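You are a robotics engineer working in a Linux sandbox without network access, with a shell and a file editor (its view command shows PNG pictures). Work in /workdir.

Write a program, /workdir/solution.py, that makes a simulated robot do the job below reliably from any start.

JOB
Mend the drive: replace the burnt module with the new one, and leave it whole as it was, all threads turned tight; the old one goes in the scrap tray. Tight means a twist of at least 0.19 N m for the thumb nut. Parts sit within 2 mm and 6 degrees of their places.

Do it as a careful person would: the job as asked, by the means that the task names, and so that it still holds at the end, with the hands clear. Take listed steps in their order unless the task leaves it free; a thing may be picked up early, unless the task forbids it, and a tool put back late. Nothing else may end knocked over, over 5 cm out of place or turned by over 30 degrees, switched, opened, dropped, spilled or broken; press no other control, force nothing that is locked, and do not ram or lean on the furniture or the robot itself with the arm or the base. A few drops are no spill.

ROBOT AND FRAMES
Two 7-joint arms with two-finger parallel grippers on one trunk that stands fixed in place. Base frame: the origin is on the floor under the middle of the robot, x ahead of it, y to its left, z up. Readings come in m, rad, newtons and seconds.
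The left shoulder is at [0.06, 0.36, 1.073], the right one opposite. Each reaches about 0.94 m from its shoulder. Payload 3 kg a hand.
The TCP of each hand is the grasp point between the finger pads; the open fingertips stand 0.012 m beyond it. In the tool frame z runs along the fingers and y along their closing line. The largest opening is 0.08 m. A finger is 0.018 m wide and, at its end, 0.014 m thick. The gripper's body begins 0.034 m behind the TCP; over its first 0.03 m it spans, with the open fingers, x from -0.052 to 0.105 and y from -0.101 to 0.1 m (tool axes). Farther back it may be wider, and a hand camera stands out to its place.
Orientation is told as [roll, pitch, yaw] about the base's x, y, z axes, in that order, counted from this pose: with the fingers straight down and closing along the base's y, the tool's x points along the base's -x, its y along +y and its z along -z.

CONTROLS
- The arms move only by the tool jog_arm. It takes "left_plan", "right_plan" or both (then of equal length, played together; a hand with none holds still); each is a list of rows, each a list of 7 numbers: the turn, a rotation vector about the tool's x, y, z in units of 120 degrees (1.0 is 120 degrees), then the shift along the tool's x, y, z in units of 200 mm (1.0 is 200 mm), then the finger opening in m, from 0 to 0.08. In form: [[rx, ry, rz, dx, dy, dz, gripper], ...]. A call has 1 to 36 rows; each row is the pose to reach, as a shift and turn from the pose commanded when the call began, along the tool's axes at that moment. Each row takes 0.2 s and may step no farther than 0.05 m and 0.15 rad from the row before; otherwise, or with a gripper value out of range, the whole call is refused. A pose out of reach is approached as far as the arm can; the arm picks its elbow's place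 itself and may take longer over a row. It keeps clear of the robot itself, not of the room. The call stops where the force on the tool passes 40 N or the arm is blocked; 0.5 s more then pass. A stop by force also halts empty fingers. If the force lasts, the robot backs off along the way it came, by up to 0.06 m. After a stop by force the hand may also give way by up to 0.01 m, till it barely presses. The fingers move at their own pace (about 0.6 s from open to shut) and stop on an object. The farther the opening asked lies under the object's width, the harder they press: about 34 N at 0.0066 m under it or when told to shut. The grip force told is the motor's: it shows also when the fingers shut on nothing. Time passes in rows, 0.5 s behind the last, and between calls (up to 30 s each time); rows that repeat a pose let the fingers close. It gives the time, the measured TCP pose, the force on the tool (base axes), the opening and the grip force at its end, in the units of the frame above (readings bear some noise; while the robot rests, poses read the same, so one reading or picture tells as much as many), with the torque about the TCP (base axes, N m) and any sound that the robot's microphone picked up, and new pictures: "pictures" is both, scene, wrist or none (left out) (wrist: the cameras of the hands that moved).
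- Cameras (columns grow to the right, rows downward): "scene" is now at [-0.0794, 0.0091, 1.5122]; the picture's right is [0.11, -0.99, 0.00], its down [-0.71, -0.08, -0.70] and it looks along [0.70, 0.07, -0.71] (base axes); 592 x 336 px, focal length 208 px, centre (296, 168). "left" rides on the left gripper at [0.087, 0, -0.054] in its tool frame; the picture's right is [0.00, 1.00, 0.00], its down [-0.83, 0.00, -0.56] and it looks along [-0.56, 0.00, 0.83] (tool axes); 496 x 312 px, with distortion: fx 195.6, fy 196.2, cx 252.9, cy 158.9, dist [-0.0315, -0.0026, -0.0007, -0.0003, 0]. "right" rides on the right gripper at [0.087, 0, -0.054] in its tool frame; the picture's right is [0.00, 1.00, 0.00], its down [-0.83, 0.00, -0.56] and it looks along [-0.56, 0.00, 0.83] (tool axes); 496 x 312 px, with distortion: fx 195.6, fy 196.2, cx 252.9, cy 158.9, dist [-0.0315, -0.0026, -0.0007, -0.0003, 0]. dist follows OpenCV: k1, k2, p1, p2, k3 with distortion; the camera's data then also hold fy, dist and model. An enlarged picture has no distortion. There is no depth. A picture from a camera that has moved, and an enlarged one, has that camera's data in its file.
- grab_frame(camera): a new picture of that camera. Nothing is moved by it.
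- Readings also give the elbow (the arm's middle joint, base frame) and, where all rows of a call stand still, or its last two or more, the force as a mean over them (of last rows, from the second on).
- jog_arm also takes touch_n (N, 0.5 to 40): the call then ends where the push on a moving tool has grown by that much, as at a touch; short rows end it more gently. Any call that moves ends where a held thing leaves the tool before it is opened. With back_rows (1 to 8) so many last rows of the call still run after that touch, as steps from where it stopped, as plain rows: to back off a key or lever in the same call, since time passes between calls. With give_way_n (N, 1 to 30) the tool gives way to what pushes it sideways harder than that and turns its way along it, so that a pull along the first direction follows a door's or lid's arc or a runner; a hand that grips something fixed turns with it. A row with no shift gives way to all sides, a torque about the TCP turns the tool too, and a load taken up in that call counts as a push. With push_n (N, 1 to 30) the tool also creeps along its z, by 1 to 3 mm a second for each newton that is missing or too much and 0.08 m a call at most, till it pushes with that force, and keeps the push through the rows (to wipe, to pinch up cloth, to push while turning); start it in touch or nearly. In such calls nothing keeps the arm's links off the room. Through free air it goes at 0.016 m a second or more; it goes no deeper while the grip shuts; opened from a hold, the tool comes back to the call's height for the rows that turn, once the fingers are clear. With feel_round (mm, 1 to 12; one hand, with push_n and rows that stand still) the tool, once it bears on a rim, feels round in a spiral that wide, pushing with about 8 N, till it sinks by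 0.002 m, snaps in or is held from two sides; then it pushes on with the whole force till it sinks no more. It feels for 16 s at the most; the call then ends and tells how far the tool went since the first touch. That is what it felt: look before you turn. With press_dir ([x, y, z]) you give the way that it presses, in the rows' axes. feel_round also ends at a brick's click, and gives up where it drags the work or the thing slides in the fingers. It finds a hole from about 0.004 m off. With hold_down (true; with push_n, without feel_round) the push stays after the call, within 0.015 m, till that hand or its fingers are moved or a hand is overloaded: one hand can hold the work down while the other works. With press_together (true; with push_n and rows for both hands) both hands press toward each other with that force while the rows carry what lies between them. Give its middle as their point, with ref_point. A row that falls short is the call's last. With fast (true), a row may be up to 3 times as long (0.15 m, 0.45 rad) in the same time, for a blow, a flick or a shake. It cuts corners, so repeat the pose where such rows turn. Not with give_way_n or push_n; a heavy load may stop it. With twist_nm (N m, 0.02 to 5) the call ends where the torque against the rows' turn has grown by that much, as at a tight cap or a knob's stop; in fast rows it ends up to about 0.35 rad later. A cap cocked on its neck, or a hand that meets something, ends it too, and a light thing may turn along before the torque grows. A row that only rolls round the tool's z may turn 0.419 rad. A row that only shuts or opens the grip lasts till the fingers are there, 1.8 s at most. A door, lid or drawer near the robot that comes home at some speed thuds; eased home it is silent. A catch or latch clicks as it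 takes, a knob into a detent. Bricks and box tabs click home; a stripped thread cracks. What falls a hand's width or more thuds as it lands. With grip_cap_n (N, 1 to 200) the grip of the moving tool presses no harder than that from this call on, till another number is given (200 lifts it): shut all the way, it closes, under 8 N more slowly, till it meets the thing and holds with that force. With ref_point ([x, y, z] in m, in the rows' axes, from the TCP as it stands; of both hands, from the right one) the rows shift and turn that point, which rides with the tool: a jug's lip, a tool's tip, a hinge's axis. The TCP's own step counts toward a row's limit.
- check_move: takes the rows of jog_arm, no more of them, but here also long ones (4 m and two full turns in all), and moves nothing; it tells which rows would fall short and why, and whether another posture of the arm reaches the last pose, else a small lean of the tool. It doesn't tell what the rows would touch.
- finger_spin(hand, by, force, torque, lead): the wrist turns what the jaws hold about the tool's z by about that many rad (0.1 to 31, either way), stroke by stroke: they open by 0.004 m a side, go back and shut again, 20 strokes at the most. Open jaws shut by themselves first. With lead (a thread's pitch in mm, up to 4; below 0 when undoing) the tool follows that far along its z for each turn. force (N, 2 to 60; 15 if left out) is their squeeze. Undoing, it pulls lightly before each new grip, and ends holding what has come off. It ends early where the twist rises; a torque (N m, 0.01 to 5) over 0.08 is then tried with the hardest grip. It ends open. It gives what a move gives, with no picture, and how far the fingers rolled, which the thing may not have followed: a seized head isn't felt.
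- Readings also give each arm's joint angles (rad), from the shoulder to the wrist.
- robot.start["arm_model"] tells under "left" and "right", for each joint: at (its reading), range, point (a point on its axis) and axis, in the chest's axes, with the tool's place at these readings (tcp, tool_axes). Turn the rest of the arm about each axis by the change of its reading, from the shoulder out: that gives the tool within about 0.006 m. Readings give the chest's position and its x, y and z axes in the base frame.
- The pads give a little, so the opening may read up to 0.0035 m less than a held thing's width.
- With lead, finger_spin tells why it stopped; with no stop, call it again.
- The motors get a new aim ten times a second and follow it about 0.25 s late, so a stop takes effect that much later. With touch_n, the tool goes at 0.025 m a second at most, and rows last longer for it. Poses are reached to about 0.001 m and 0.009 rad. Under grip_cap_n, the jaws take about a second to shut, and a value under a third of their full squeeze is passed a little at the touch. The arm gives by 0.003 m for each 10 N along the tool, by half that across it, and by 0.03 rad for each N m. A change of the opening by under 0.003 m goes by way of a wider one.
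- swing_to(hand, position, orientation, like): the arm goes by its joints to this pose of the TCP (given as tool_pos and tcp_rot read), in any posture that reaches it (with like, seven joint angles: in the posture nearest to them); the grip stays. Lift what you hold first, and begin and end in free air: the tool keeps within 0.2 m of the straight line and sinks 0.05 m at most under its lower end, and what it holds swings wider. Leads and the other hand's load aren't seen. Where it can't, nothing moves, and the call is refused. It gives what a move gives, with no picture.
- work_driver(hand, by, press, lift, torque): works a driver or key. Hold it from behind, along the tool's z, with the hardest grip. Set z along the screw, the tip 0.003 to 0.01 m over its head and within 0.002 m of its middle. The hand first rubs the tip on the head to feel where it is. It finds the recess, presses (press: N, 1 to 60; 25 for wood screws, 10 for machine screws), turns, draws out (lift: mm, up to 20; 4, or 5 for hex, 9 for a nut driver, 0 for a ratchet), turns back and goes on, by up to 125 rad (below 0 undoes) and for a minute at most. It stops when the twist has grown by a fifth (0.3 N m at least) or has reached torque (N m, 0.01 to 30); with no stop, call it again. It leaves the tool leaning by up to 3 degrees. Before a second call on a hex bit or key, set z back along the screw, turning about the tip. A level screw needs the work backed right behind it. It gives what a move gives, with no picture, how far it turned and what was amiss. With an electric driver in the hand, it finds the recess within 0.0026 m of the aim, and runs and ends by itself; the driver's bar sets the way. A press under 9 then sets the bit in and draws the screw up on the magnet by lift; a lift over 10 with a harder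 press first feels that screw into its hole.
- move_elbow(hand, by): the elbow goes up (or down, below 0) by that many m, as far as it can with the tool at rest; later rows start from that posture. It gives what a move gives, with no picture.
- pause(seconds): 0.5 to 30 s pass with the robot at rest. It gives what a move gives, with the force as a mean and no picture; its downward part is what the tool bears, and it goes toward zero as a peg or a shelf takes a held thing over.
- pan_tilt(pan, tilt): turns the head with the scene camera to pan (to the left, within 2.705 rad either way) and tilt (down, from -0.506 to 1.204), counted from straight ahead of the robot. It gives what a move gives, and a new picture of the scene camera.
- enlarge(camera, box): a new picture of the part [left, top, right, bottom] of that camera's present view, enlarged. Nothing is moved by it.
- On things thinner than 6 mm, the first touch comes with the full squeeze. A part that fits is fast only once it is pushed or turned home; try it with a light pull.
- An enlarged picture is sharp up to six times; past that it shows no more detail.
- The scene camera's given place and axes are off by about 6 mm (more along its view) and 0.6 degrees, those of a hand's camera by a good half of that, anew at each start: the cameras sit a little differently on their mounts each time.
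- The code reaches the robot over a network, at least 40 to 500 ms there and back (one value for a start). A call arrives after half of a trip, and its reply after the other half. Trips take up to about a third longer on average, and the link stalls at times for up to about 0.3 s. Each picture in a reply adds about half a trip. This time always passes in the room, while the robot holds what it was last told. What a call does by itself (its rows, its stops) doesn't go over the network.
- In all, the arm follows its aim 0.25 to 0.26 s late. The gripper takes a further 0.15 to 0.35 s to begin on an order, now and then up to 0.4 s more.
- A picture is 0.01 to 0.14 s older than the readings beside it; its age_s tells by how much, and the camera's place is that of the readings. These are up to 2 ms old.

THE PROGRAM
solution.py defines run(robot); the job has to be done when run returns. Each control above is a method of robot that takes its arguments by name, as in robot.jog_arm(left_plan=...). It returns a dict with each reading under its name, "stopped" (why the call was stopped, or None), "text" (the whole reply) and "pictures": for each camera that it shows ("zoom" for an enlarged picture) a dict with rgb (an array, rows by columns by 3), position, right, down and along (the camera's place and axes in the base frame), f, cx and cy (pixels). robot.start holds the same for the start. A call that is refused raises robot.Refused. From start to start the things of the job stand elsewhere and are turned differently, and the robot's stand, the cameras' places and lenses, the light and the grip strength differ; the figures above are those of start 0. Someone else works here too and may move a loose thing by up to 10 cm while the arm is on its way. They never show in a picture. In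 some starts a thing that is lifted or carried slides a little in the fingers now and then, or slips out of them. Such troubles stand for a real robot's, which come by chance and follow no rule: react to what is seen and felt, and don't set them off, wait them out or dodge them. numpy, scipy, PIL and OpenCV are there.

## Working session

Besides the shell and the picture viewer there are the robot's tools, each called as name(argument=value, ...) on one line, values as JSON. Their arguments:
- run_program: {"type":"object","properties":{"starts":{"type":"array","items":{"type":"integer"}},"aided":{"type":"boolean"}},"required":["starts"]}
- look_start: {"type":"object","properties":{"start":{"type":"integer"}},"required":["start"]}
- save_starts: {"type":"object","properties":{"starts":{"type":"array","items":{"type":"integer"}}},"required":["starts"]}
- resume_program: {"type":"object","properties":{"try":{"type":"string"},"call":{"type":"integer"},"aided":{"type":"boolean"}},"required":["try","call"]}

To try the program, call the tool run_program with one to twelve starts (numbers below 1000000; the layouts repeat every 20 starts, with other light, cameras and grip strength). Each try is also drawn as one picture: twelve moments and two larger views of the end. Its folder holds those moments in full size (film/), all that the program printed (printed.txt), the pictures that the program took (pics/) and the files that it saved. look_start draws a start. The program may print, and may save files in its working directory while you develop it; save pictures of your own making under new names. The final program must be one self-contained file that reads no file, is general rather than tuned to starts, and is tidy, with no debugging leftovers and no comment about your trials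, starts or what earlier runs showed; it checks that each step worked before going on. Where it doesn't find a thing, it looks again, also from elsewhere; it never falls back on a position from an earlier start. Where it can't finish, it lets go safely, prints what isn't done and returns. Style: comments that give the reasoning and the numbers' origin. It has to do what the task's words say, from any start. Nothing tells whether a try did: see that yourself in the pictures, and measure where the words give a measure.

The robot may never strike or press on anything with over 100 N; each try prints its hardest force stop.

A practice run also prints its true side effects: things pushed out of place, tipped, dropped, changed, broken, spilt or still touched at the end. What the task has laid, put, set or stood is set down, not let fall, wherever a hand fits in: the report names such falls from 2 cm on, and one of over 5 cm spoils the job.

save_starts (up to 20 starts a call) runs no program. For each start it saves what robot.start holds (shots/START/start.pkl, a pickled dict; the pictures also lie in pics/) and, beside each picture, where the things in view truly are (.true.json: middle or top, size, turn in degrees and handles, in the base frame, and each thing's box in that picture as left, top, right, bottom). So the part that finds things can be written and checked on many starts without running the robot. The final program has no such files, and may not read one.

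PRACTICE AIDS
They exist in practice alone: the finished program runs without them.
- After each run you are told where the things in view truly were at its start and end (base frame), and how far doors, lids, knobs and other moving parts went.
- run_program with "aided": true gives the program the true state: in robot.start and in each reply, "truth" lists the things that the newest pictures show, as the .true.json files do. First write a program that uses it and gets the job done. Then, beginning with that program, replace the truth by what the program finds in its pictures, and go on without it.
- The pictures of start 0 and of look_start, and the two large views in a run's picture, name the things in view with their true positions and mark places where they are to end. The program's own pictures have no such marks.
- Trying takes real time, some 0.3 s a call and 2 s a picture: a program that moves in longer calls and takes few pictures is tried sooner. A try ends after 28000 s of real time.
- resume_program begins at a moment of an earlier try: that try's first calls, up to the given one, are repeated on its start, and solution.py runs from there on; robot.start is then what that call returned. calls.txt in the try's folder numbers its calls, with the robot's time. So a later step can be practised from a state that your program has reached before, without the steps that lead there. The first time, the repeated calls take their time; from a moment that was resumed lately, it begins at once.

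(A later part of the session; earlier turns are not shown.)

```bash
cd /workdir; cat src/c_eye.py src/d_hand.py
```

```text
# ---------------------------------------------------------------- pictures

MAT_RGB = np.array([115, 170, 140])  # the mat in even light; it is the white balance's reference
FAINT_EDGE = 0.03  # an edge this strong counts half; the cameras' grain stays well under it

# Hue (degrees), saturation and value ranges in a balanced picture.
COLOURS = {
    "green": ((105, 185), (0.12, 0.5), (0.2, 9)),
    "yellow": ((36, 68), (0.4, 1), (0.25, 9)),
    "blue": ((200, 255), (0.3, 1), (0.15, 9)),
    "red": ((-15, 13), (0.45, 1), (0.25, 9)),
    "copper": ((13, 36), (0.45, 1), (0.42, 9)),
    "pink": ((-40, 15), (0.08, 0.42), (0.5, 9)),
    "pale": ((0, 360), (0, 0.17), (0.3, 9)),
    "dark": ((0, 360), (0, 1), (0, 0.38)),
}


def sample(image, pixels, how=cv2.INTER_LINEAR):
    """The image's values at a table (rows x columns x 2) of pixel places; 0 outside."""
    return cv2.remap(image, np.float32(pixels), None, how)


def hull_mask(size, outlines):
    """A picture of the given (width, height) that is 1 within the hull of each set of pixels."""
    mask = np.zeros(size[::-1], np.uint8)
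    for pixels in outlines:
        cv2.fillConvexPoly(mask, cv2.convexHull(np.int32(np.round(pixels))), 1)
    return mask


class Camera:
    """A camera's geometry; mount is the true camera's pose in the told camera's frame."""

    def __init__(self, picture, mount):
        axes = np.column_stack([picture["right"], picture["down"], picture["along"]])
        self.told = frame(picture["position"], Rotation.from_matrix(axes).as_matrix())
        self.mount = mount
        self.focal = np.array([picture["f"], picture.get("fy", picture["f"])])
        self.centre = np.array([picture["cx"], picture["cy"]]) - 0.5  # told from the picture's corner
        self.dist = picture.get("dist", np.zeros(5))
        self.size = np.array(picture["rgb"].shape[1::-1])

    @property
    def pose(self):
        return self.told @ self.mount

    @property
    def eye(self):
        return self.pose[:3, 3]

    def project(self, points):
        local = carry(inv(self.pose), points)
        depth = np.maximum(local[..., 2], 0.01)
        x, y = local[..., 0] / depth, local[..., 1] / depth
        k1, k2, p1, p2, _ = self.dist
        r2 = np.minimum(x * x + y * y, 3.5)  # the lens's formula folds back beyond the picture
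        radial = 1 + k1 * r2 + k2 * r2 * r2
        bent = np.stack([x * radial + 2 * p1 * x * y + p2 * (r2 + 2 * x * x),
                         y * radial + 2 * p2 * x * y + p1 * (r2 + 2 * y * y)], -1)
        return self.centre + self.focal * bent

    def scale(self, points):
        """Pixels per m at these points."""
        return self.focal[0] / np.maximum(carry(inv(self.pose), points)[..., 2], 0.01)

    def normals(self, points, tangents):
        along = self.project(points + tangents * 1e-4) - self.project(points)
        return along[:, ::-1] * (1, -1) / (length(along)[:, None] + 1e-12)


class View(Camera):
    """A picture with its camera."""

    def __init__(self, picture, mount, balance=1.0):
        super().__init__(picture, mount)
        self.rgb = np.float32(picture["rgb"] * balance / 255)
        self.hsv = cv2.cvtColor(cv2.GaussianBlur(self.rgb, (0, 0), 0.7), cv2.COLOR_RGB2HSV)
        self.hand = []  # (shape, pose) of the fingers and of what they hold
        self.others = []  # the same for all else that may stand in the way
        # The structure tensor tells how strong an edge of any given direction is. The root
        # lifts the faint edges on the black parts.
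        smooth = cv2.GaussianBlur(np.sqrt(self.rgb / self.rgb.mean() + 0.02), (0, 0), 0.7)
        gx, gy = (cv2.Scharr(smooth, cv2.CV_32F, *way) / 32 for way in ((1, 0), (0, 1)))
        self.tensor = np.dstack([(gx * gx - gy * gy).sum(2), (2 * gx * gy).sum(2)])

    def coloured(self, *names):
        """A picture that is 1 where one of these colours is."""
        hue, saturation, value = np.moveaxis(self.hsv, 2, 0)
        found = np.zeros(hue.shape, bool)
        for (h0, h1), (s0, s1), (v0, v1) in (COLOURS[name] for name in names):
            found |= (((hue - h0) % 360 <= h1 - h0) & (s0 <= saturation) & (saturation <= s1)
                      & (v0 <= value) & (value <= v1))
        return np.float32(found)

    def unhidden(self, bodies=()):
        """A picture that is 0 where the hand or one of the bodies is, else 1."""
        outlines = [self.project(hull) for shape, pose in [*bodies, *self.hand] for hull in shape.hulls(pose)]
        return np.float32(1 - hull_mask(self.size, outlines))

    def shows(self, points, bodies=()):
        pixels = self.project(points)
        seen = ((pixels > 3) & (pixels < self.size - 4)).all(-1)
        for shape, pose in [*bodies, *self.hand, *self.others]:
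            seen[seen] = ~shape.hides(pose, points[seen], self.eye)
        return seen

    def edges(self, bodies):
        """The points of the bodies' edges that the picture should show, their directions and their weights.

        Points that fall together in the picture share one weight, or a face seen edge-on would count most.
        """
        parts = [shape.outline(pose, self.eye) for shape, pose in bodies]
        points, tangents = (np.vstack(part) for part in zip(*parts))
        seen = self.shows(points, bodies)
        cells = self.project(points[seen]) // max(1.5, 1.5 * MM * self.scale(points.mean(0)))
        _, cell, crowd = np.unique(cells @ (1, 10000), return_inverse=True, return_counts=True)
        return points[seen], tangents[seen], 1 / crowd[cell]

    def nearest_edges(self, points, normals, slack):
        """For each point: pixels along its normal to the likeliest edge, and how well that fits (0 to 1)."""
        sigma = np.maximum(slack * self.scale(points), 0.7)[:, None]
        steps = spread(min(2.5 * sigma.max() + 1, 40), 0.5)
        across = sample(self.tensor, self.project(points)[:, None] + steps[:, None] * normals[:, None])
        nx, ny = normals.T[..., None]
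        energy = np.maximum(across[..., 0] * (nx * nx - ny * ny) + across[..., 1] * 2 * nx * ny, 0)
        before, here, after = energy[:, :-4], energy[:, 2:-2], energy[:, 4:]
        peak = (here > energy[:, 1:-3]) & (here >= energy[:, 3:-1])
        between = (after - before) / (2 * (2 * here - before - after) + 1e-12)
        offset = steps[2:-2] + np.clip(between, -0.5, 0.5)
        fit = peak * here / (here + FAINT_EDGE ** 2) * np.exp(-0.5 * (offset / sigma) ** 2)
        best = np.arange(len(points)), fit.argmax(1)
        return offset[best], fit[best]

    def edge_maps(self, blur):
        """For eight directions of the normal: how near each pixel is to such an edge."""
        maps = []
        for angle in np.arange(8) * np.pi / 4:
            energy = np.maximum(self.tensor @ np.float32([np.cos(angle), np.sin(angle)]) - 0.5 * length(self.tensor), 0)
            near = cv2.dilate(energy / (energy + FAINT_EDGE ** 2), np.ones((2 * int(blur / 2) + 1,) * 2))
            near = cv2.GaussianBlur(near, (0, 0), blur / 2)
            maps.append(near - 0.5 * cv2.blur(near, (int(8 * blur) + 3,) * 2))  # clutter counts less
        return np.pad(maps, ((0, 0), (1, 1), (1, 1)))


# ---------------------------------------------------------------- fitting shapes to pictures

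Fit = namedtuple("Fit", "share count pose")  # the share of so many edge points that the pictures bear out
NO_FIT = Fit(0.0, 1e9, np.eye(4))


def evidence(fit):
    """How far a fit stands out from chance, which bears out a fifth of any edges."""
    return (fit.share - 0.2) * np.sqrt(fit.count)


def placed(parts, pose):
    return [(shape, pose @ where) for shape, where in parts]


def scan(views, parts, poses, shifts, step, keep):
    """Try each pose at each shift, step apart. Returns the best few poses that differ from each other."""
    charts = [view.edge_maps(max(1.0, 0.6 * step * view.scale(poses[0][:3, 3]))) for view in views]
    tries = []
    for pose in poses:
        scores, count = np.zeros(len(shifts)), 0.0
        for view, maps in zip(views, charts):
            points, tangents, weights = view.edges(placed(parts, pose))
            if len(points) >= 20:
                some = np.linspace(0, len(points) - 1, min(len(points), 60 + 100 // len(views))).astype(int)
                nx, ny = view.normals(points[some], tangents[some]).T
                way = np.round(np.arctan2(ny, nx) * 8 / np.pi).astype(int) % 8
                pixels = np.clip(view.project(points[some] + shifts[:, None]) + 1.5, 0, view.size + 1).astype(int)
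                scores += np.average(maps[way, pixels[..., 1], pixels[..., 0]], 1, weights[some]) * weights.sum()
                count += weights.sum()
        if count:
            tries += [((scores[k] - 0.1 * count) / np.sqrt(count), pose, shifts[k]) for k in np.argsort(-scores)[:8]]
    best = []
    for _, pose, shift in sorted(tries, key=lambda entry: -entry[0]):
        if all(np.any(np.array(apart(frame(shift) @ pose, other)) > (1.5 * step, 12 * DEG)) for other in best):
            best.append(frame(shift) @ pose)
            if len(best) == keep:
                break
    return best


def twist_rows(points, pulls, about):
    """How far small turns and shifts of the frame about move the points along the pulls."""
    return np.hstack([np.cross(points - about[:3, 3], pulls) @ about[:3, :3], pulls @ about[:3, :3]])


def nudged(pose, twist):
    return pose @ frame(twist[3:]) @ turn(twist[:3])


def refine(views, parts, pose, freedom, axes=None, slack=1.5 * MM, mount_freedom=np.zeros(6)):
    """Slide the parts, (shape, place in pose) each, onto the pictures' edges by Gauss-Newton steps.

    freedom is the expected error of pose: three turns and three shifts, in the given axes or else the
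    base's. With mount_freedom the camera's mount is fitted too. Edges are first sought within slack, in
    the end within 0.3 mm.
    """
    about = frame(pose[:3, 3], None if axes is None else axes[:3, :3])
    place = inv(about) @ pose
    prior = np.concatenate([freedom, mount_freedom])
    total = np.zeros(12)
    for slack in np.geomspace(slack, 0.3 * MM, 2 + int(2 * np.log(slack / (0.3 * MM)))):
        edges = [(view, *view.edges(placed(parts, about @ place))) for view in views]
        edges = [(view, carry(inv(about), points), tangents @ about[:3, :3], weights)
                 for view, points, tangents, weights in edges if len(points) >= 20]
        if not edges:
            return NO_FIT
        for _ in range(3):
            rows, offsets, fits = [], [], []
            for view, points, tangents, weights in edges:
                points = carry(about, points)
                pixels, scale = view.project(points), view.scale(points)
                normals = view.normals(points, tangents @ about[:3, :3].T)
                offset, fit = view.nearest_edges(points, normals, slack)
                pulls = np.stack([((view.project(points + 1e-5 * axis) - pixels) * normals).sum(1)
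                                  for axis in np.eye(3)], 1) / (1e-5 * scale[:, None])
                rows.append(np.hstack([twist_rows(points, pulls, about), -twist_rows(points, pulls, view.pose)]))
                offsets.append(offset / scale)
                fits.append(fit * weights)
            rows, offsets, fits = np.vstack(rows) * prior, np.concatenate(offsets), np.concatenate(fits)
            weighted = rows.T * fits / (1.5 * slack) ** 2
            step = np.linalg.solve(weighted @ rows + np.eye(12), weighted @ offsets - total)
            total += step
            about = nudged(about, (step * prior)[:6])
            for view in views:
                view.mount = nudged(view.mount, (step * prior)[6:])
    count = sum(weights.sum() for *_, weights in edges)
    return Fit(fits.sum() / (count + 10), count, about @ place)


# ---------------------------------------------------------------- the hand

WIDE = 0.08
SHOULDER, SHOULDER_HEIGHT = np.array([0.06, 0.36]), 1.073
STRETCHED = 0.80  # with the fingers down the left arm ends at 0.805 m from its shoulder
REACH = 0.78  # up to here it moves freely
WRIST_MIDDLE = -0.75  # the last joint runs from -3.65 to 2.08 rad
WRIST_PLAY = 2.35  # a stroke from -3.1 to 1.6 rad is six of the nut's eight flats
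FINGERS_DOWN = turn((0, np.pi, 0))
HOUSING = grid(spread(0.07, 0.007), spread(0.07, 0.007), [-0.07])  # it reaches some 0.095 m from the wrist's middle


class Trouble(Exception):
    """A step went wrong; it may be tried again."""


def tool(position, yaw, lean=0.0, slope=0.0):
    """A tool pose with the fingers down. The camera trails the heading; lean tips the hand towards it.

    slope is that of the closing line.
    """
    return standing(position, yaw) @ turn((slope, 0, 0)) @ FINGERS_DOWN @ turn((0, -lean, 0))


def backed(pose, back, up):
    """The tool pose drawn back, level, to its camera's side, and raised."""
    yaw = yaw_of(pose)
    return frame((-back * np.cos(yaw), -back * np.sin(yaw), up)) @ pose


def bearing(position):
    """The heading at which the last joint reads zero; it was read off the arm at several places."""
    return np.arctan2(position[1] - SHOULDER[1], position[0] - SHOULDER[0]) - 0.06


def wrist_of(pose):
    return WRIST_MIDDLE + wrap(yaw_of(pose) - bearing(pose[:3, 3]) - WRIST_MIDDLE)


def wrist_centre(pose):
    """By the arm's model it lies 0.207 m behind the TCP, and from there 0.088 m aside, towards the shoulder."""
    aside = carry(inv(pose), (*SHOULDER, SHOULDER_HEIGHT))[:2]
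    return carry(pose, (*(0.088 * aside / length(aside)), -0.207))


def stretch_of(pose):
    """How far the arm is stretched, told as the reach of an upright hand."""
    return length(wrist_centre(pose) - (*SHOULDER, SHOULDER_HEIGHT)) + 0.088


def underside(pose, cloud):
    """A cloud of points that rides on the tool, with those under the wrist's housing, in the base frame."""
    return np.vstack([carry(pose, cloud), wrist_centre(pose) + HOUSING])


def within_reach(position):
    out = np.array(position[:2]) - SHOULDER
    return np.array([*(SHOULDER + out * min(1, REACH / length(out))), position[2]])


class Hand:
    """One arm's moves and readings."""

    def __init__(self, robot, side):
        self.robot, self.side, self.opening = robot, side, WIDE
        self.read(robot.start)

    def read(self, reply):
        axes = Rotation.from_euler("xyz", reply[self.side + "_tcp_rot"]).as_matrix()
        self.pose = frame(reply[self.side + "_tool_pos"], axes) @ FINGERS_DOWN
        self.gap = reply[self.side + "_finger_gap"]
        self.wrist = reply[self.side + "_joint angles"][6]
        self.twist = reply[self.side + "_torque"][2]  # what a nut sets against being tightened

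    def play(self, rows, **options):
        """Run rows of (turn in rad, shift in m, opening). Returns why they were stopped, if so."""
        plan = [[float(value) for value in (*np.divide(spin, 120 * DEG), *np.divide(shift, 0.2), opening)]
                for spin, shift, opening in rows]
        reply = self.robot.jog_arm(**{self.side + "_plan": plan}, **options)
        self.read(reply)
        self.opening = rows[-1][2]
        return reply["stopped"]

    def way(self, path, step, angle):
        """Poses from the present one (left out) through those of the path, at most step and angle apart."""
        poses, wrist = [], self.wrist - WRIST_MIDDLE
        for start, end in zip((self.pose, *path), path):
            swing = wrap(yaw_of(end) - yaw_of(start))
            wrist += swing + bearing(start[:3, 3]) - bearing(end[:3, 3])
            if abs(swing) > 0.5:  # the long way round, if the last joint's range asks for it
                swing, wrist = swing + wrap(wrist) - wrist, wrap(wrist)
            first, last = (turn(-UP * yaw_of(pose)) @ frame(axes=pose[:3, :3]) for pose in (start, end))
            tip, shift = rotvec_of(inv(first) @ last), end[:3, 3] - start[:3, 3]
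            count = int(np.ceil(max(length(shift) / step, np.hypot(swing, length(tip)) / angle, 1)))
            poses += [standing(start[:3, 3] + share * shift, yaw_of(start) + share * swing) @ first @ turn(share * tip)
                      for share in np.arange(1, count + 1) / count]
        return poses

    def move(self, *path, opening=None, step=0.04, **options):
        """Go through the poses, counting from the measured pose. Returns why it was stopped, if so."""
        opening = self.opening if opening is None else opening
        poses = self.way(path, step, 0.12)
        while poses:
            rows = []
            while poses and len(rows) < 36 and (not rows or length(rows[-1][0]) < 2.8):
                aim = poses.pop(0)
                ahead = inv(self.pose) @ aim
                rows.append((rotvec_of(ahead), ahead[:3, 3], opening))
            stopped = self.play(rows, **options)
            distance, angle = apart(self.pose, aim)
            if stopped or distance > 0.009 or angle > 0.1:
                return stopped or "the pose is out of reach"
            poses = poses and self.way(poses[:1], step, 0.12) + poses[1:]
        return None

    def straighten(self):
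        """At a joint's end the arm swings its elbow out and stays so, but the headings count on a high elbow."""
        if tilt_of(self.pose) > 155 * DEG and abs(wrap(self.wrist - wrist_of(self.pose))) > 0.4:
            self.read(self.robot.move_elbow(hand=self.side, by=0.3))

    def grip(self, opening, **options):
        return self.play([((0, 0, 0), (0, 0, 0), opening)], **options)

    def advance(self, way):
        """Along the fingers, counted from the commanded pose: against something firm that makes a push."""
        return self.play([((0, 0, 0), UP * way, self.opening)])

    def roll(self, angle, opening, pitch=0.0, step=0.41, **options):
        """Set the fingers, then roll about them (clockwise from above), following a thread of that pitch."""
        count = max(1, int(np.ceil(abs(angle) / step)))
        angles = np.linspace(0, angle, count + 1)[0 if opening != self.opening else 1:]
        return self.play([(UP * part, UP * part * pitch / (2 * np.pi), opening) for part in angles], **options)
```

```bash
cd /workdir; cat src/e_bench.py; cat src/f_look.py | head -200
```

```text
# ---------------------------------------------------------------- the things and the bench

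class Thing:
    """Something of the job. Its pose is kept relative to its carrier: the drive, the tray, the hand or none."""

    def __init__(self, name, shape, size, colours, symmetry=2):
        self.name, self.shape, self.size = name, shape, np.array(size) * MM
        self.colours = self.top_colours = colours
        self.symmetry = symmetry  # how often it looks the same in a full turn; 0 if it is round
        self.carrier, self.local, self.lost = None, None, False

    @property
    def pose(self):
        return self.local if self.carrier is None else self.carrier.pose @ self.local

    @property
    def middle(self):
        return carry(self.pose, UP * self.size[2] / 2)

    def put(self, pose, carrier=None):
        self.carrier, self.lost = carrier, False
        self.local = pose if carrier is None else inv(carrier.pose) @ pose

    def lose(self):
        self.put(self.pose)
        self.lost = True

    def filling(self, step):
        """Points all through its box, in its own frame."""
        xs, ys, zs = (np.linspace(-side / 2, side / 2, 2 + int(side / step)) for side in self.size)
        return grid(xs, ys, zs + self.size[2] / 2)

    @lru_cache(maxsize=1000)
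    def laid(self, heading, angle):
        """Its pose when tipped by angle about a level axis of its own (in degrees), resting on the origin."""
        tipped = turn(np.array([np.cos(heading * DEG), np.sin(heading * DEG), 0]) * angle * DEG) @ frame(-UP * self.size[2] / 2)
        return raised(tipped, -self.shape.lowest(tipped))


class Part(Thing):
    """A thing that the hand takes. seat is its place in the drive, grips are tool poses in its own frame.

    The pads hold it by its core: length and width, and lower and upper end, in mm.
    """

    def __init__(self, name, shape, size, colours, seat, grips, core, symmetry=2):
        super().__init__(name, shape, size, colours, symmetry)
        self.seat, self.grips, self.core = seat, grips, np.array(core) * MM
        self.width, self.is_scrap = self.core[0], False  # scrap may lie upside down

    def loose_grips(self):
        """Grips for it however it lies: (tool pose in its frame, width between the pads, area held in m2)."""
        pad = grid(spread(8 * MM, 2 * MM), [0], np.arange(-5, 12, 2) * MM)
        dx, dy, low, high = self.core
        holds = []  # a frame between two faces with y across them, the faces' size, and their distance
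        for quarter in np.arange(0, 4, 1 if self.symmetry else 0.25):
            face, width = ((dy, dx) if quarter % 2 else (dx, dy)) if self.symmetry else (dx / 2, dx)
            holds.append((standing(UP * (low + high) / 2, quarter * np.pi / 2), (face, high - low), width))
        for side in (-1, 1):  # by top and foot, for one that stands on its side next to something
            holds.append((frame(UP * self.size[2] / 2) @ turn((side * np.pi / 2, 0, 0)),
                          (dx, dy) if self.symmetry else (dx / 2, dx / 2), self.size[2]))
        for middle, face, width in holds:
            half, slope = np.array(face) / 2, np.arcsin((self.pose @ middle)[2, 1])
            if abs(slope) > 20 * DEG:
                continue
            for lean in np.array([-55, -50, -40, -25, -10, 0, 10, 20, 30, 35]) * DEG:
                axes = (inv(self.pose @ middle) @ tool((0, 0, 0), yaw_of(self.pose @ middle), lean, slope))[:3, :3]
                for bite in grid(spread(half[0] + 4 * MM, 4 * MM), [0], spread(half[1] + 4 * MM, 2 * MM)):
                    grip = frame(bite, axes) @ frame((0, 0, -8 * MM))
                    area = np.all(np.abs(carry(grip, pad)[:, ::2]) < half, 1).sum() * (2 * MM) ** 2
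                    if area > 45 * MM ** 2:
                        yield middle @ grip, width, area

    def rest(self, grip):
        """How it is best set down from a grip: (cost, its pose as it touches z = 0, its pose once it has settled).

        The hand leans by some 80 degrees in all before it meets the bench, and a part tips the last 10 by
        itself. So it gets a quarter turn nearer to upright each time. Each quarter that is left costs 1.
        """
        if abs(grip[2, 1]) > 0.7:  # held by top and foot, it can only go onto a side again
            ways = [(line, 1) for line in range(0, 360, 90 if self.symmetry else 15)]
        else:  # tipped about the closing line
            ways = [(round(yaw_of(grip) / DEG) + 90, quarters) for quarters in (0, 1, -1, 2)]
        options = []
        for line, quarters in ways:
            settled = self.laid(line, 90 * quarters)
            left = 0 if quarters == 2 and self.is_scrap else abs(quarters)
            left += 3 * (np.abs(settled[2, :3]) @ self.size > 0.06)  # a layer can't stand on its lug
            for short in (0, -5, 5, -10, 10):
                touching = self.laid(line, 90 * quarters + short)
                pose = touching @ grip
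                scrape = max(0, 1.2 * MM - (hand_cloud(self.width) @ pose[2, :3]).min() - pose[2, 3])
                sags = max(0, 119 * DEG - tilt_of(pose))  # beyond 60 degrees the wrist comes near the bench
                options.append((left + abs(short) / 50 + 2000 * scrape + 20 * sags, touching, settled))
        return min(options, key=lambda option: option[0])


def module(name, colours, sides=()):
    # The studs are in the way of an upright hand. So it takes the module's near end, the fingertips
    # 14 mm from the middle and 7 mm over the foot (the socket is 4 high), and leans away from the studs.
    grips = [backed(tool((0, 0, 6.8 * MM), yaw, 17 * DEG), 14.2 * MM, 0) @ frame((0, 0, -12 * MM))
             for yaw in (np.pi / 2, -np.pi / 2)]
    part = Part(name, module_shape(), (40, 32, 14), colours, frame(UP * BOARD_TOP * MM), grips, (40, 32, 0, 12.4))
    part.colours = colours + sides
    return part


def layer(name, shape, height, colours, foot, grip_height):
    grips = [tool((0, 0, grip_height * MM), yaw) for yaw in (0, np.pi)]
    return Part(name, shape, (88, 50, height), colours, frame(UP * foot * MM), grips, (50, 50, 0, height))


def thumb_nut(name, side):
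    # The fingertips stay 4 mm over the foot, clear of the guard. The rim grips as eight flats; on a tight
    # nut a corner points along the drive.
    grips = [tool((0, 0, 16 * MM), flat * np.pi / 4) for flat in range(8)]
    seat = standing(np.array([STUD_X * side, 0, 83]) * MM, np.pi / 8)
    return Part(name, nut_shape(), (26, 26, 15), ("pale", "dark"), seat, grips, (24.5, 24.5, 5.4, 15), symmetry=0)


class Bench:
    """The bench from above, in cells of 2 mm: where there is free mat, and how high things stand."""

    CELL = 2 * MM
    CORNER = np.array([0.1, -0.6])
    SIZE = (560, 700)

    def __init__(self):
        xs, ys = (corner + np.arange(count) * self.CELL for corner, count in zip(self.CORNER, self.SIZE))
        self.places = np.dstack([*np.meshgrid(xs, ys), np.full(self.SIZE[::-1], BENCH)])
        self.mat, self.top, self.shunned = np.zeros((3, *self.SIZE[::-1]), bool)  # shunned: setting down failed there
        self.strangers = np.zeros(self.SIZE[::-1], np.float32)

    def cells(self, points):
        return (points[..., :2] - self.CORNER) / self.CELL

    def at(self, chart, points):
        column, row = np.moveaxis(np.clip(self.cells(points) + 0.5, 0, np.array(self.SIZE) - 1).astype(int), -1, 0)
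        return chart[row, column]

    def chart(self, view, image, height=0.0):
        """The image laid on a level plane at that height over the bench."""
        return sample(image, view.project(self.places + UP * height))

    def distance(self, region):
        """For each cell of the region, the way to the nearest cell outside it."""
        return cv2.distanceTransform(np.uint8(region), cv2.DIST_L2, 5) * self.CELL

    def see_mat(self, views):
        """The mat is the largest green patch, and the bench top is the rectangle round it."""
        green = np.any([self.chart(view, view.coloured("green")) > 0.7 for view in views], 0)
        count, labels, stats, _ = cv2.connectedComponentsWithStats(
            cv2.morphologyEx(np.uint8(green), cv2.MORPH_OPEN, np.ones((3, 3))))
        if count < 2 or stats[1:, cv2.CC_STAT_AREA].max() * self.CELL ** 2 < 0.03:
            return False
        self.mat = labels == 1 + stats[1:, cv2.CC_STAT_AREA].argmax()
        self.corners = cv2.boxPoints(cv2.minAreaRect(cv2.findNonZero(np.uint8(self.mat))))
        self.top = hull_mask(self.SIZE, [self.corners]) > 0
        return True

    def see_strangers(self, views, bodies):
        """Whatever covers the mat and is none of the bodies gets a height that is on the safe side.

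        Such things (leaflets that lean back, a reel stand) are at most 0.27 m high and rise
        by less than 2 in 1 from 0.04 m at their foot.
        """
        behind, in_sight = np.zeros((2, *self.mat.shape), bool)  # behind a body in some view; plain in some view
        for view in views:
            rays = [hull - view.eye for shape, pose in bodies for hull in shape.hulls(pose)]
            shadows = [self.cells(view.eye + ray * (BENCH - view.eye[2]) / ray[:, 2:]) for ray in rays]
            shadow = cv2.dilate(hull_mask(self.SIZE, shadows), np.ones((9, 9))) > 0
            behind |= shadow
            in_sight |= ~shadow & (self.chart(view, cv2.erode(view.unhidden(), np.ones((25, 25)))) > 0.5)
        covered = np.uint8(self.top & ~self.mat & (in_sight | ~behind))
        large = cv2.morphologyEx(covered, cv2.MORPH_OPEN, np.ones((11, 11)))
        # Grey things mirror the mat in strips, so what lies close round them is taken in.
        covered = cv2.morphologyEx(covered & cv2.dilate(large, np.ones((25, 25))), cv2.MORPH_CLOSE, np.ones((13, 13))) > 0
        self.strangers = np.minimum(0.04 + 2 * self.distance(covered | ~self.top), 0.27) * covered

    def relief(self, bodies, margin):
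        """The height of everything, each thing widened by margin."""
        chart = np.full(self.SIZE[::-1], BENCH, np.float32)
        for hull in sorted((hull for shape, pose in bodies for hull in shape.hulls(pose)), key=lambda h: h[:, 2].max()):
            cv2.fillConvexPoly(chart, cv2.convexHull(np.int32(np.round(self.cells(hull)))), float(hull[:, 2].max()))
        return cv2.dilate(np.maximum(chart, BENCH + self.strangers), np.ones((2 * round(margin / self.CELL) + 1,) * 2))

    def headroom(self, relief, points):
        return (points[:, 2] - self.at(relief, points)).min()


# ---------------------------------------------------------------- knowing where things are

SEEN = 0.42  # true fits bear out over half of a thing's edges, chance fits a third at most
EXPECTED = 0.35  # enough for a fit just where the thing stood; deep shade takes some of the edges
GLIMPSED = 0.3  # enough for a find from afar, which a closer look checks
CONFIRMED = 3.5  # evidence from three close pictures; a nut gives 6 or more, clutter 2
LEVEL = np.array([0, 0, 0.03, 2 * MM, 2 * MM, 0])  # freedom of a thing that stands on a known height
LOOSE = np.array([0.12, 0.12, 0.05, 3 * MM, 3 * MM, 4 * MM])  # of a thing that lies anyhow
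PINCHED = np.array([0.005, 0.05, 0.005, 2 * MM, 0.4 * MM, 2 * MM])  # between the pads, in the tool's axes
MOUNT = np.array([0.006, 0.006, 0.006, 4 * MM, 4 * MM, 5 * MM])  # the hand camera's stated error
SPARE = 0.014  # height kept free under hand and load, which may slide some 5 mm in the fingers

# How a fallen part may be tipped, as (axis, angle): onto a face, or else propped on something.
LYING = [(0, 0), (0, 180), (0, 90), (90, 90)]
LEANING = [(axis, angle) for axis in (0, 90) for angle in range(18, 180, 18) if angle != 90]


class Scene:
    """The things of the job, the looking for them, and moves that keep clear of them."""

    def __init__(self, robot):
        self.robot, self.hand, self.bench = robot, Hand(robot, "left"), Bench()
        self.lens = robot.start["pictures"]["left"]
        self.mount, self.balance, self.offsets = frame(), 1.0, []
        self.grasped = 0.0  # the fingers' gap when they took their load
        self.drive = Thing("drive", drive_shape(), (150, 110, 20), ("blue", "yellow"), symmetry=1)
        self.tray = Thing("scrap tray", tray_shape(), (110, 90, 25), ("red",))
        self.plate = Thing("spares plate", plate_shape(), (70, 60, 8), ("pink", "copper"))
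        self.burnt, self.new = module("burnt module", ("dark",)), module("new module", ("copper",), ("pale",))
        self.burnt.is_scrap = True
        self.layers = [layer("heat sink", sink_shape(), 24, ("pale", "dark"), 34, 20),
                       layer("fan", fan_shape(), 15, ("dark", "red"), 58, 14.5),
                       layer("finger guard", guard_shape(), 10, ("yellow",), 73, 13.5)]
        self.nuts = [thumb_nut("first nut", 1), thumb_nut("second nut", -1)]
        self.supports = [self.drive, self.tray, self.plate]
        self.parts = [self.burnt, self.new, *self.layers, *self.nuts]
        for part in (self.burnt, *self.layers, *self.nuts):
            part.carrier, part.local = self.drive, part.seat
        self.note_offset(self.lens)

    @property
    def held(self):
        return next((part for part in self.parts if part.carrier is self.hand), None)

    def group(self, thing):
        """The thing and what it carries."""
        return [thing] + [part for part in self.parts if part.carrier is thing]

    def bodies(self, but=()):
        """(shape, pose) of what stands on the bench and has been found."""
        return [(thing.shape, thing.pose) for thing in (*self.supports, *self.parts)
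                if thing not in but and thing.carrier is not self.hand and not thing.lost
                and (thing.carrier or thing).local is not None]

    # ------------------------------------------------------------ pictures

    def note_offset(self, picture):
        """The camera's told pose is steadier than the tool's reading, so the tool's pose is taken from it."""
        told = Camera(picture, self.mount).told
        self.offsets.append(inv(self.hand.pose) @ told)
        mean = np.mean(self.offsets, 0)
        self.offset = frame(mean[:3, 3], Rotation.from_matrix(mean[:3, :3]).as_matrix())
        self.hand.pose = told @ inv(self.offset)

    def look(self, points=None):
        """A picture of the hand's camera, enlarged round the points if any are given."""
        if points is None:
            picture = self.robot.grab_frame(camera="left")["pictures"]["left"]
        else:
            camera = Camera(self.lens, self.mount)
            camera.told = self.hand.pose @ self.offset
            pixels = np.clip(camera.project(points), 0, camera.size)
            half = camera.size / 2 * np.clip((np.ptp(pixels, axis=0) / camera.size).max(), 0.25, 1)
            middle = np.clip((pixels.min(0) + pixels.max(0)) / 2, half, camera.size - half)
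            box = [int(round(side)) for side in (*(middle - half), *(middle + half))]
            picture = self.robot.enlarge(camera="left", box=box)["pictures"]["zoom"]
        self.note_offset(picture)
        view = View(picture, self.mount, self.balance)
        view.hand = [(fingers_shape(self.hand.gap), self.hand.pose)]
        if self.held:
            view.hand.append((self.held.shape, self.held.pose))
        return view

    def look_at(self, thing, margin=0.012):
        around = grid([-margin, margin], [-margin, margin], [-margin / 2, margin / 2])
        points = np.vstack([hull for member in self.group(thing) for hull in member.shape.hulls(member.pose)])
        return self.look((points[:, None] + around).reshape(-1, 3))

    # ------------------------------------------------------------ fitting

    def match(self, views, thing, poses, shifts, step, freedom, axes=None, keep=3):
        """The best fit of the thing near any of the poses and shifts."""
        parts = [(member.shape, frame() if member is thing else member.local) for member in self.group(thing)]
        for view in views:
            view.others = self.bodies(but=self.group(thing))
        fits = [refine(views, parts, pose, freedom, axes, slack=max(0.6 * step, 1.5 * MM))
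                for pose in poses[:1] + scan(views, parts, poses, shifts, step, keep)]
        fits = [fit._replace(share=fit.share * max(self.colour_share(view, thing, fit.pose) for view in views))
                for fit in fits]
        return max(fits, key=evidence)

    @staticmethod
    def colour_share(view, thing, pose):
        """1 if the thing's colours cover a good part of it. Glare and mirrored mat may take the rest."""
        points = carry(pose, (thing.filling(thing.size[1] / 8) - UP * thing.size[2]) * (0.8, 0.8, 0.5) + UP * thing.size[2])
        points = points[view.shows(points)]
        if len(points) < 10:
            return 0.0
        return min(1.0, sample(view.coloured(*thing.colours), view.project(points)[None]).mean() / 0.25)

    @staticmethod
    def turned_as_before(thing, pose):
        """Of the poses that look alike, the one nearest to how the thing stood (or to the base's axes)."""
        before = frame() if thing.local is None else thing.pose
        count = thing.symmetry or 360
        return min((pose @ turn(UP * 2 * np.pi * k / count) for k in range(count)), key=lambda p: apart(p, before)[1])

    def spot(self, thing, view=None):
        """Measure a thing that stands about where it is expected. False if it doesn't.

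        A grille or a tray that is shifted still fits half of its edges. So the scan is wide, and it is
        made anew round a fit that lies far out.
        """
        view = view or self.look_at(thing)
        step = 2 * MM
        swings = spread(8 * DEG, min(4 * DEG, 2 * step / thing.size[0])) if thing.symmetry else [0]
        freedom = LEVEL * (1, 1, 0, 1, 1, 1) if not thing.symmetry and tilt_of(thing.pose) < DEG else LEVEL
        if tilt_of(self.hand.pose) < 170 * DEG:  # to a camera that looks nearly level, 0.5 mm in height is like 4 ahead
            freedom = freedom + np.concatenate([0 * UP, 0.5 * MM * UP])
        shifts = grid(*[spread(0.006 + thing.size[0] / 6, step)] * 2, [0])
        pose = thing.pose
        for _ in range(3):
            poses = [standing(pose[:3, 3], yaw) @ frame(axes=pose[:3, :3]) for yaw in sorted(swings, key=abs)]
            fit = self.match([view], thing, poses, shifts, step, freedom)
            if not fit.share or np.all(np.array(apart(fit.pose, pose)) < (5 * MM, 5 * DEG)):
                break
            pose = fit.pose
        if fit.share < (EXPECTED if apart(fit.pose, thing.pose)[0] < 2.5 * MM else SEEN):
            return False
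        if len(self.group(thing)) > 1:  # what it carries has some play, so its own edges have the last word
            view.others = self.bodies(but=[thing])
            own = refine([view], [(thing.shape, frame())], fit.pose, freedom, slack=0.6 * MM)
            fit = own if own.share else fit
        thing.put(raised(fit.pose, thing.pose[2, 3] - fit.pose[2, 3]), thing.carrier)
        return True

    def nut_height(self, nut, view):
        """How high over its seat the nut stands on its stud, or None if it isn't there."""
        seat = self.drive.pose @ nut.seat
        freedom = np.array([0.01, 0.01, 0, 0.2 * MM, 0.2 * MM, 2 * MM])
        fit = self.match([view], nut, [seat], grid([0], [0], np.arange(-2, 12) * MM), MM, freedom)
        if fit.share < SEEN:
            return None
        height = fit.pose[2, 3] - seat[2, 3]
        nut.put(standing(seat[:3, 3] + UP * height, yaw_of(nut.pose)), self.drive)
        return height

    def inspect_load(self):
        """Measure how the load sits in the fingers; it may have slid or swung about the closing line."""
        thing = self.held
        view = self.look_at(thing)
        view.hand = view.hand[:1]
        for swing, slide in ((20 * DEG, 9 * MM), (60 * DEG, 15 * MM)):
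            poses = [self.hand.pose @ turn((0, part, 0)) @ thing.local for part in sorted(spread(swing, 4 * DEG), key=abs)]
            shifts = grid(spread(slide, 1.5 * MM), [0], spread(slide, 1.5 * MM)) @ self.hand.pose[:3, :3].T
            fit = self.match([view], thing, poses, shifts, 1.5 * MM, PINCHED, self.hand.pose, keep=4)
            if fit.share >= SEEN:
                thing.put(fit.pose, self.hand)
                return True
        return False

    # ------------------------------------------------------------ searching

    def likely_places(self, view, thing, colours):
        """Where patches of the thing's colours and size lie, as points on whatever is under them."""
        unhidden, half = view.unhidden(self.bodies(but=self.supports + self.group(thing))), thing.size[2] / 2
        chart = self.bench.chart(view, view.coloured(*colours) * unhidden, half)
        chart *= self.bench.top & (self.bench.strangers == 0)
        side = thing.size[1] / self.bench.CELL
        patch = cv2.GaussianBlur(chart, (0, 0), side / 3) - cv2.GaussianBlur(chart, (0, 0), side)
        rows, columns = np.nonzero((patch == cv2.dilate(patch, np.ones((int(side) | 1,) * 2))) & (patch > 0.06))
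        relief = self.bench.relief(self.bodies(but=self.group(thing)) if thing in self.parts else [], 0)
        places = []
        for k in np.argsort(-patch[rows, columns])[:5]:
            low = self.bench.places[rows[k], columns[k]] + UP * half
            ray = low + np.outer(np.linspace(0.1, 0, 101) / (view.eye[2] - low[2]), view.eye - low)
            floor = self.bench.at(relief, ray)
            sunk = ray[:, 2] - half - floor
            hit = np.argmax((sunk < 1e-5) & (sunk > -2 * MM))  # a ray that runs into a wall goes on behind it
            places.append(np.array([*ray[hit, :2], floor[hit]]))
        return places

    @staticmethod
    def attitudes(thing, tips, step):
        """The thing on the origin, tipped in each of these ways and at all headings."""
        poses = []
        for tipped in (thing.laid(*tip) for tip in tips):
            sweep = 2 * np.pi / (thing.symmetry or 360) if abs(tipped[2, 2]) > 0.99 else 2 * np.pi
            poses += [turn(UP * yaw) @ tipped for yaw in np.arange(0, sweep, min(15 * DEG, 2.5 * step / thing.size[0]))]
        return poses
```

```bash
cd /workdir; cat src/f_look.py | tail -n +201
```

```text
    def search(self, view, thing, tips=LYING[:1]):
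        """Fits of the thing at the likely places of the picture."""
        reach, step = 0.006 + thing.size[0] / 4, MM + thing.size[0] / 48  # glare takes a part of the patch
        shifts, poses = grid(spread(reach, step), spread(reach, step), [0]), self.attitudes(thing, tips, step)
        return [self.match([view], thing, [frame(place) @ pose for pose in poses], shifts, step, LEVEL, keep=2 + len(tips))
                for place in self.likely_places(view, thing, thing.top_colours if len(tips) == 1 else thing.colours)]

    def notice(self, thing, view):
        """Update a thing's place from a wide picture, if that should show it."""
        if thing.local is not None and view.shows(thing.middle[None]).any() and not self.spot(thing, view):
            fit = max(self.search(view, thing), key=evidence, default=NO_FIT)
            if fit.share >= SEEN:
                thing.put(self.turned_as_before(thing, fit.pose))

    def seek(self, thing):
        """Find a thing that was moved or has fallen: from above its last place, then from round about."""
        last, is_part, checked = thing.pose, thing in self.parts, []
        if is_part:
            thing.lose()
        if thing is self.drive:  # its studs may now be anywhere round the hand
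            self.go(raised(self.hand.pose, max(0, BENCH + 0.2 - self.hand.pose[2, 3])), step=0.025)
        for ahead, aside, wrist in ((0, 0, -0.5), (0, 0, -2.6), (0, 0, 1.4), (-0.12, 0.15, -0.5), (-0.12, -0.15, -0.5),
                                    (0.1, 0.15, 0), (0.1, -0.15, -1)):
            heading = standing(last[:3, 3], bearing(last[:3, 3]) + wrist)
            self.travel(tool(within_reach([*carry(heading, (ahead - 0.03, aside, 0))[:2], BENCH + 0.2]), yaw_of(heading)))
            view = self.look()
            if is_part:  # these may have been moved as well, and the part may lie on one of them
                for support in self.supports:
                    self.notice(support, view)
            fits = self.search(view, thing, LYING if is_part else LYING[:1])
            if is_part and not ahead:  # most often it has dropped straight down, perhaps along the studs
                near = self.look(last[:3, 3] + grid([-0.06, 0.06], [-0.06, 0.06], [BENCH - last[2, 3], 0]))
                drops = grid(spread(9 * MM, 3 * MM), spread(9 * MM, 3 * MM), np.arange(BENCH - last[2, 3], 3 * MM, 3 * MM))
                fits += [self.match([near], thing, [last], drops, 3 * MM, LOOSE), *self.search(near, thing, LYING)]
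            fits = [fit for fit in fits if fit.share >= GLIMPSED]
            for fit in sorted(fits, key=lambda fit: -evidence(fit) / (0.2 + apart(fit.pose, last)[0]))[:3]:
                middle = carry(fit.pose, UP * thing.size[2] / 2)
                if all(length(middle - other) > 0.012 for other in checked):
                    checked.append(middle)
                    if self.confirm(thing, fit.pose):
                        return
        raise Trouble(f"the {thing.name} isn't found")

    def confirm(self, thing, pose):
        """Check a find from close by. For a part, pictures from three sides settle how it lies."""
        before = thing.pose
        thing.put(self.turned_as_before(thing, pose))
        if thing not in self.parts:
            self.hover(thing, yaw_of(self.hand.pose))
            if self.spot(thing):
                return True
            thing.put(before)
            return False
        views = []
        for wrist in np.array([-2.1, 0, 2.1]) * (1 if self.hand.wrist < WRIST_MIDDLE else -1):
            self.hover(thing, bearing(thing.middle) + WRIST_MIDDLE + wrist)
            views.append(self.look_at(thing, 0.02))
        poses = [frame(thing.middle - carry(pose, UP * thing.size[2] / 2)) @ pose
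                 for pose in self.attitudes(thing, LYING + LEANING, 4 * MM)]
        shifts = grid(spread(0.012, 4 * MM), spread(0.012, 4 * MM), spread(0.008, 4 * MM))
        fit = self.match(views, thing, [thing.pose, *poses], shifts, 4 * MM, LOOSE, keep=12)
        thing.put(before)
        if evidence(fit) < CONFIRMED or fit.share < SEEN or thing.shape.lowest(fit.pose) < BENCH - 3 * MM:
            thing.lose()
            return False
        thing.put(self.turned_as_before(thing, self.right_way_up(views, thing, fit.pose)))
        return True

    @staticmethod
    def right_way_up(views, thing, pose):
        """A layer looks much alike either way up. The few edges that differ tell best in close fits to each picture."""
        parts = [(thing.shape, frame())]
        flipped = refine(views, parts, pose @ frame(UP * thing.size[2]) @ turn((np.pi, 0, 0)), LOOSE, slack=0.8 * MM).pose
        return max(pose, flipped, key=lambda way: sum(max(0, evidence(refine([view], parts, way, LOOSE / 5, slack=0.6 * MM)))
                                                      for view in views))

    # ------------------------------------------------------------ moving about

    def cloud(self, opening):
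        """The hand and its load as points in the tool's frame."""
        if self.held:
            return np.vstack([hand_cloud(self.hand.gap), carry(self.held.local, self.held.filling(4 * MM))])
        return np.vstack([hand_cloud(opening), hand_cloud(self.hand.gap)])

    def check_load(self):
        thing = self.held
        if thing and self.hand.gap < self.grasped - 0.006:
            thing.lose()
            raise Trouble(f"the {thing.name} slipped out of the fingers")

    def go(self, *path, **options):
        """A move through free air."""
        stopped = self.hand.move(*path, **options)
        self.check_load()
        if stopped:
            raise Trouble(f"the arm was stopped: {stopped}")

    def touch(self, target, force, step=2 * MM):
        """A slow move that ends at a touch. Returns how far it fell short."""
        self.hand.move(target, step=step, touch_n=force)
        self.check_load()
        return self.hand.pose[2, 3] - target[2, 3]

    def settle(self, target):
        """The joints stick, so a move ends up to some mm off; small moves take that out."""
        for _ in range(3):
            self.go(target, step=0.01)
            distance, angle = apart(self.hand.pose, target)
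            if distance < 0.7 * MM and angle < 0.008:
                return
        if distance > 3 * MM or angle > 0.03:
            raise Trouble("the hand doesn't get to its place")

    def travel(self, target, opening=None):
        """Go to a pose across the bench. Far out, a hand that leans can't swing round; it does so upright."""
        self.hand.straighten()
        ends = self.hand.pose, target
        if max(map(stretch_of, self.hand.way([target], 0.008, 0.07))) > max(REACH, *map(stretch_of, ends)) + 0.01:
            for end in ends:
                self.skim(self.cleared(tool(within_reach(end[:3, 3]), yaw_of(end)), self.hand.opening), None)
        self.skim(target, opening)

    def cleared(self, pose, opening):
        """The tool pose, raised as far as hand and load need."""
        room = self.bench.headroom(self.bench.relief(self.bodies(), 8 * MM), underside(pose, self.cloud(opening)))
        return raised(pose, max(0, SPARE - room))

    def skim(self, target, opening):
        """Go there as low as is safe, so that a load that slips has no long fall."""
        cloud = self.cloud(self.hand.opening if opening is None else opening)
        relief = np.maximum(self.bench.relief(self.bodies(), 8 * MM), BENCH + 0.014)  # the tray may have been moved
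        poses = [self.hand.pose, *self.hand.way([target], 0.008, 0.07)]
        lowest = np.array([pose[2, 3] - self.bench.headroom(relief, underside(pose, cloud)) + SPARE for pose in poses])
        lowest[1:-1] = np.maximum(lowest[1:-1], np.maximum(lowest[:-2], lowest[2:]))  # the arm cuts corners
        lowest[[0, -1]] = np.maximum(lowest[[0, -1]], (poses[0][2, 3], target[2, 3]))
        corners = [0]  # of a string drawn taut over these heights
        while corners[-1] < len(poses) - 1:
            slopes = (lowest[corners[-1] + 1:] - lowest[corners[-1]]) / np.arange(1, len(poses) - corners[-1])
            corners.append(len(poses) - 1 - int(np.argmax(np.round(slopes[::-1], 5))))
        path = [raised(poses[k], lowest[k] - poses[k][2, 3]) for k in corners] + [target]
        path = [pose for last, pose in zip(poses[:1] + path, path) if pose is target or max(apart(last, pose)) > 1e-3]
        self.go(*path, opening=opening, step=0.025 if self.held else 0.04)

    def hover(self, thing, yaw):
        """Stand over the thing where the camera sees all of it between the fingers."""
        top = max(member.shape.highest(member.pose) for member in self.group(thing.carrier or thing))
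        place = within_reach([*thing.middle[:2], top + 0.05])
        wrist = np.clip(wrap(yaw - bearing(place) - WRIST_MIDDLE), -WRIST_PLAY - 0.3, WRIST_PLAY + 0.3)
        pose = tool(place, bearing(place) + WRIST_MIDDLE + wrist)
        self.travel(self.cleared(pose, WIDE), None if self.held else WIDE)

    def is_free(self, pose, opening, margin=MM):
        """Whether the open hand can come straight down to the pose, with that much to spare."""
        points, sky = underside(pose, hand_cloud(opening)), pose[:3, 3] + 10 * UP
        return (self.bench.headroom(BENCH + self.bench.strangers, points) > MM
                and not any(shape.hides(place, points, sky, margin).any() for shape, place in self.bodies()))

    def awkwardness(self, pose, cloud, relief):
        """A cost, about in m of extra way, for a tool pose that is cramped, far out or much turned."""
        return (30 * max(0, -self.bench.headroom(relief, underside(pose, cloud)))
                + 30 * max(0, stretch_of(pose) - REACH)
                + 2 * max(0, abs(wrist_of(pose) - WRIST_MIDDLE) - WRIST_PLAY - 0.2)
                + 0.02 * abs(wrist_of(pose) - self.hand.wrist))
```

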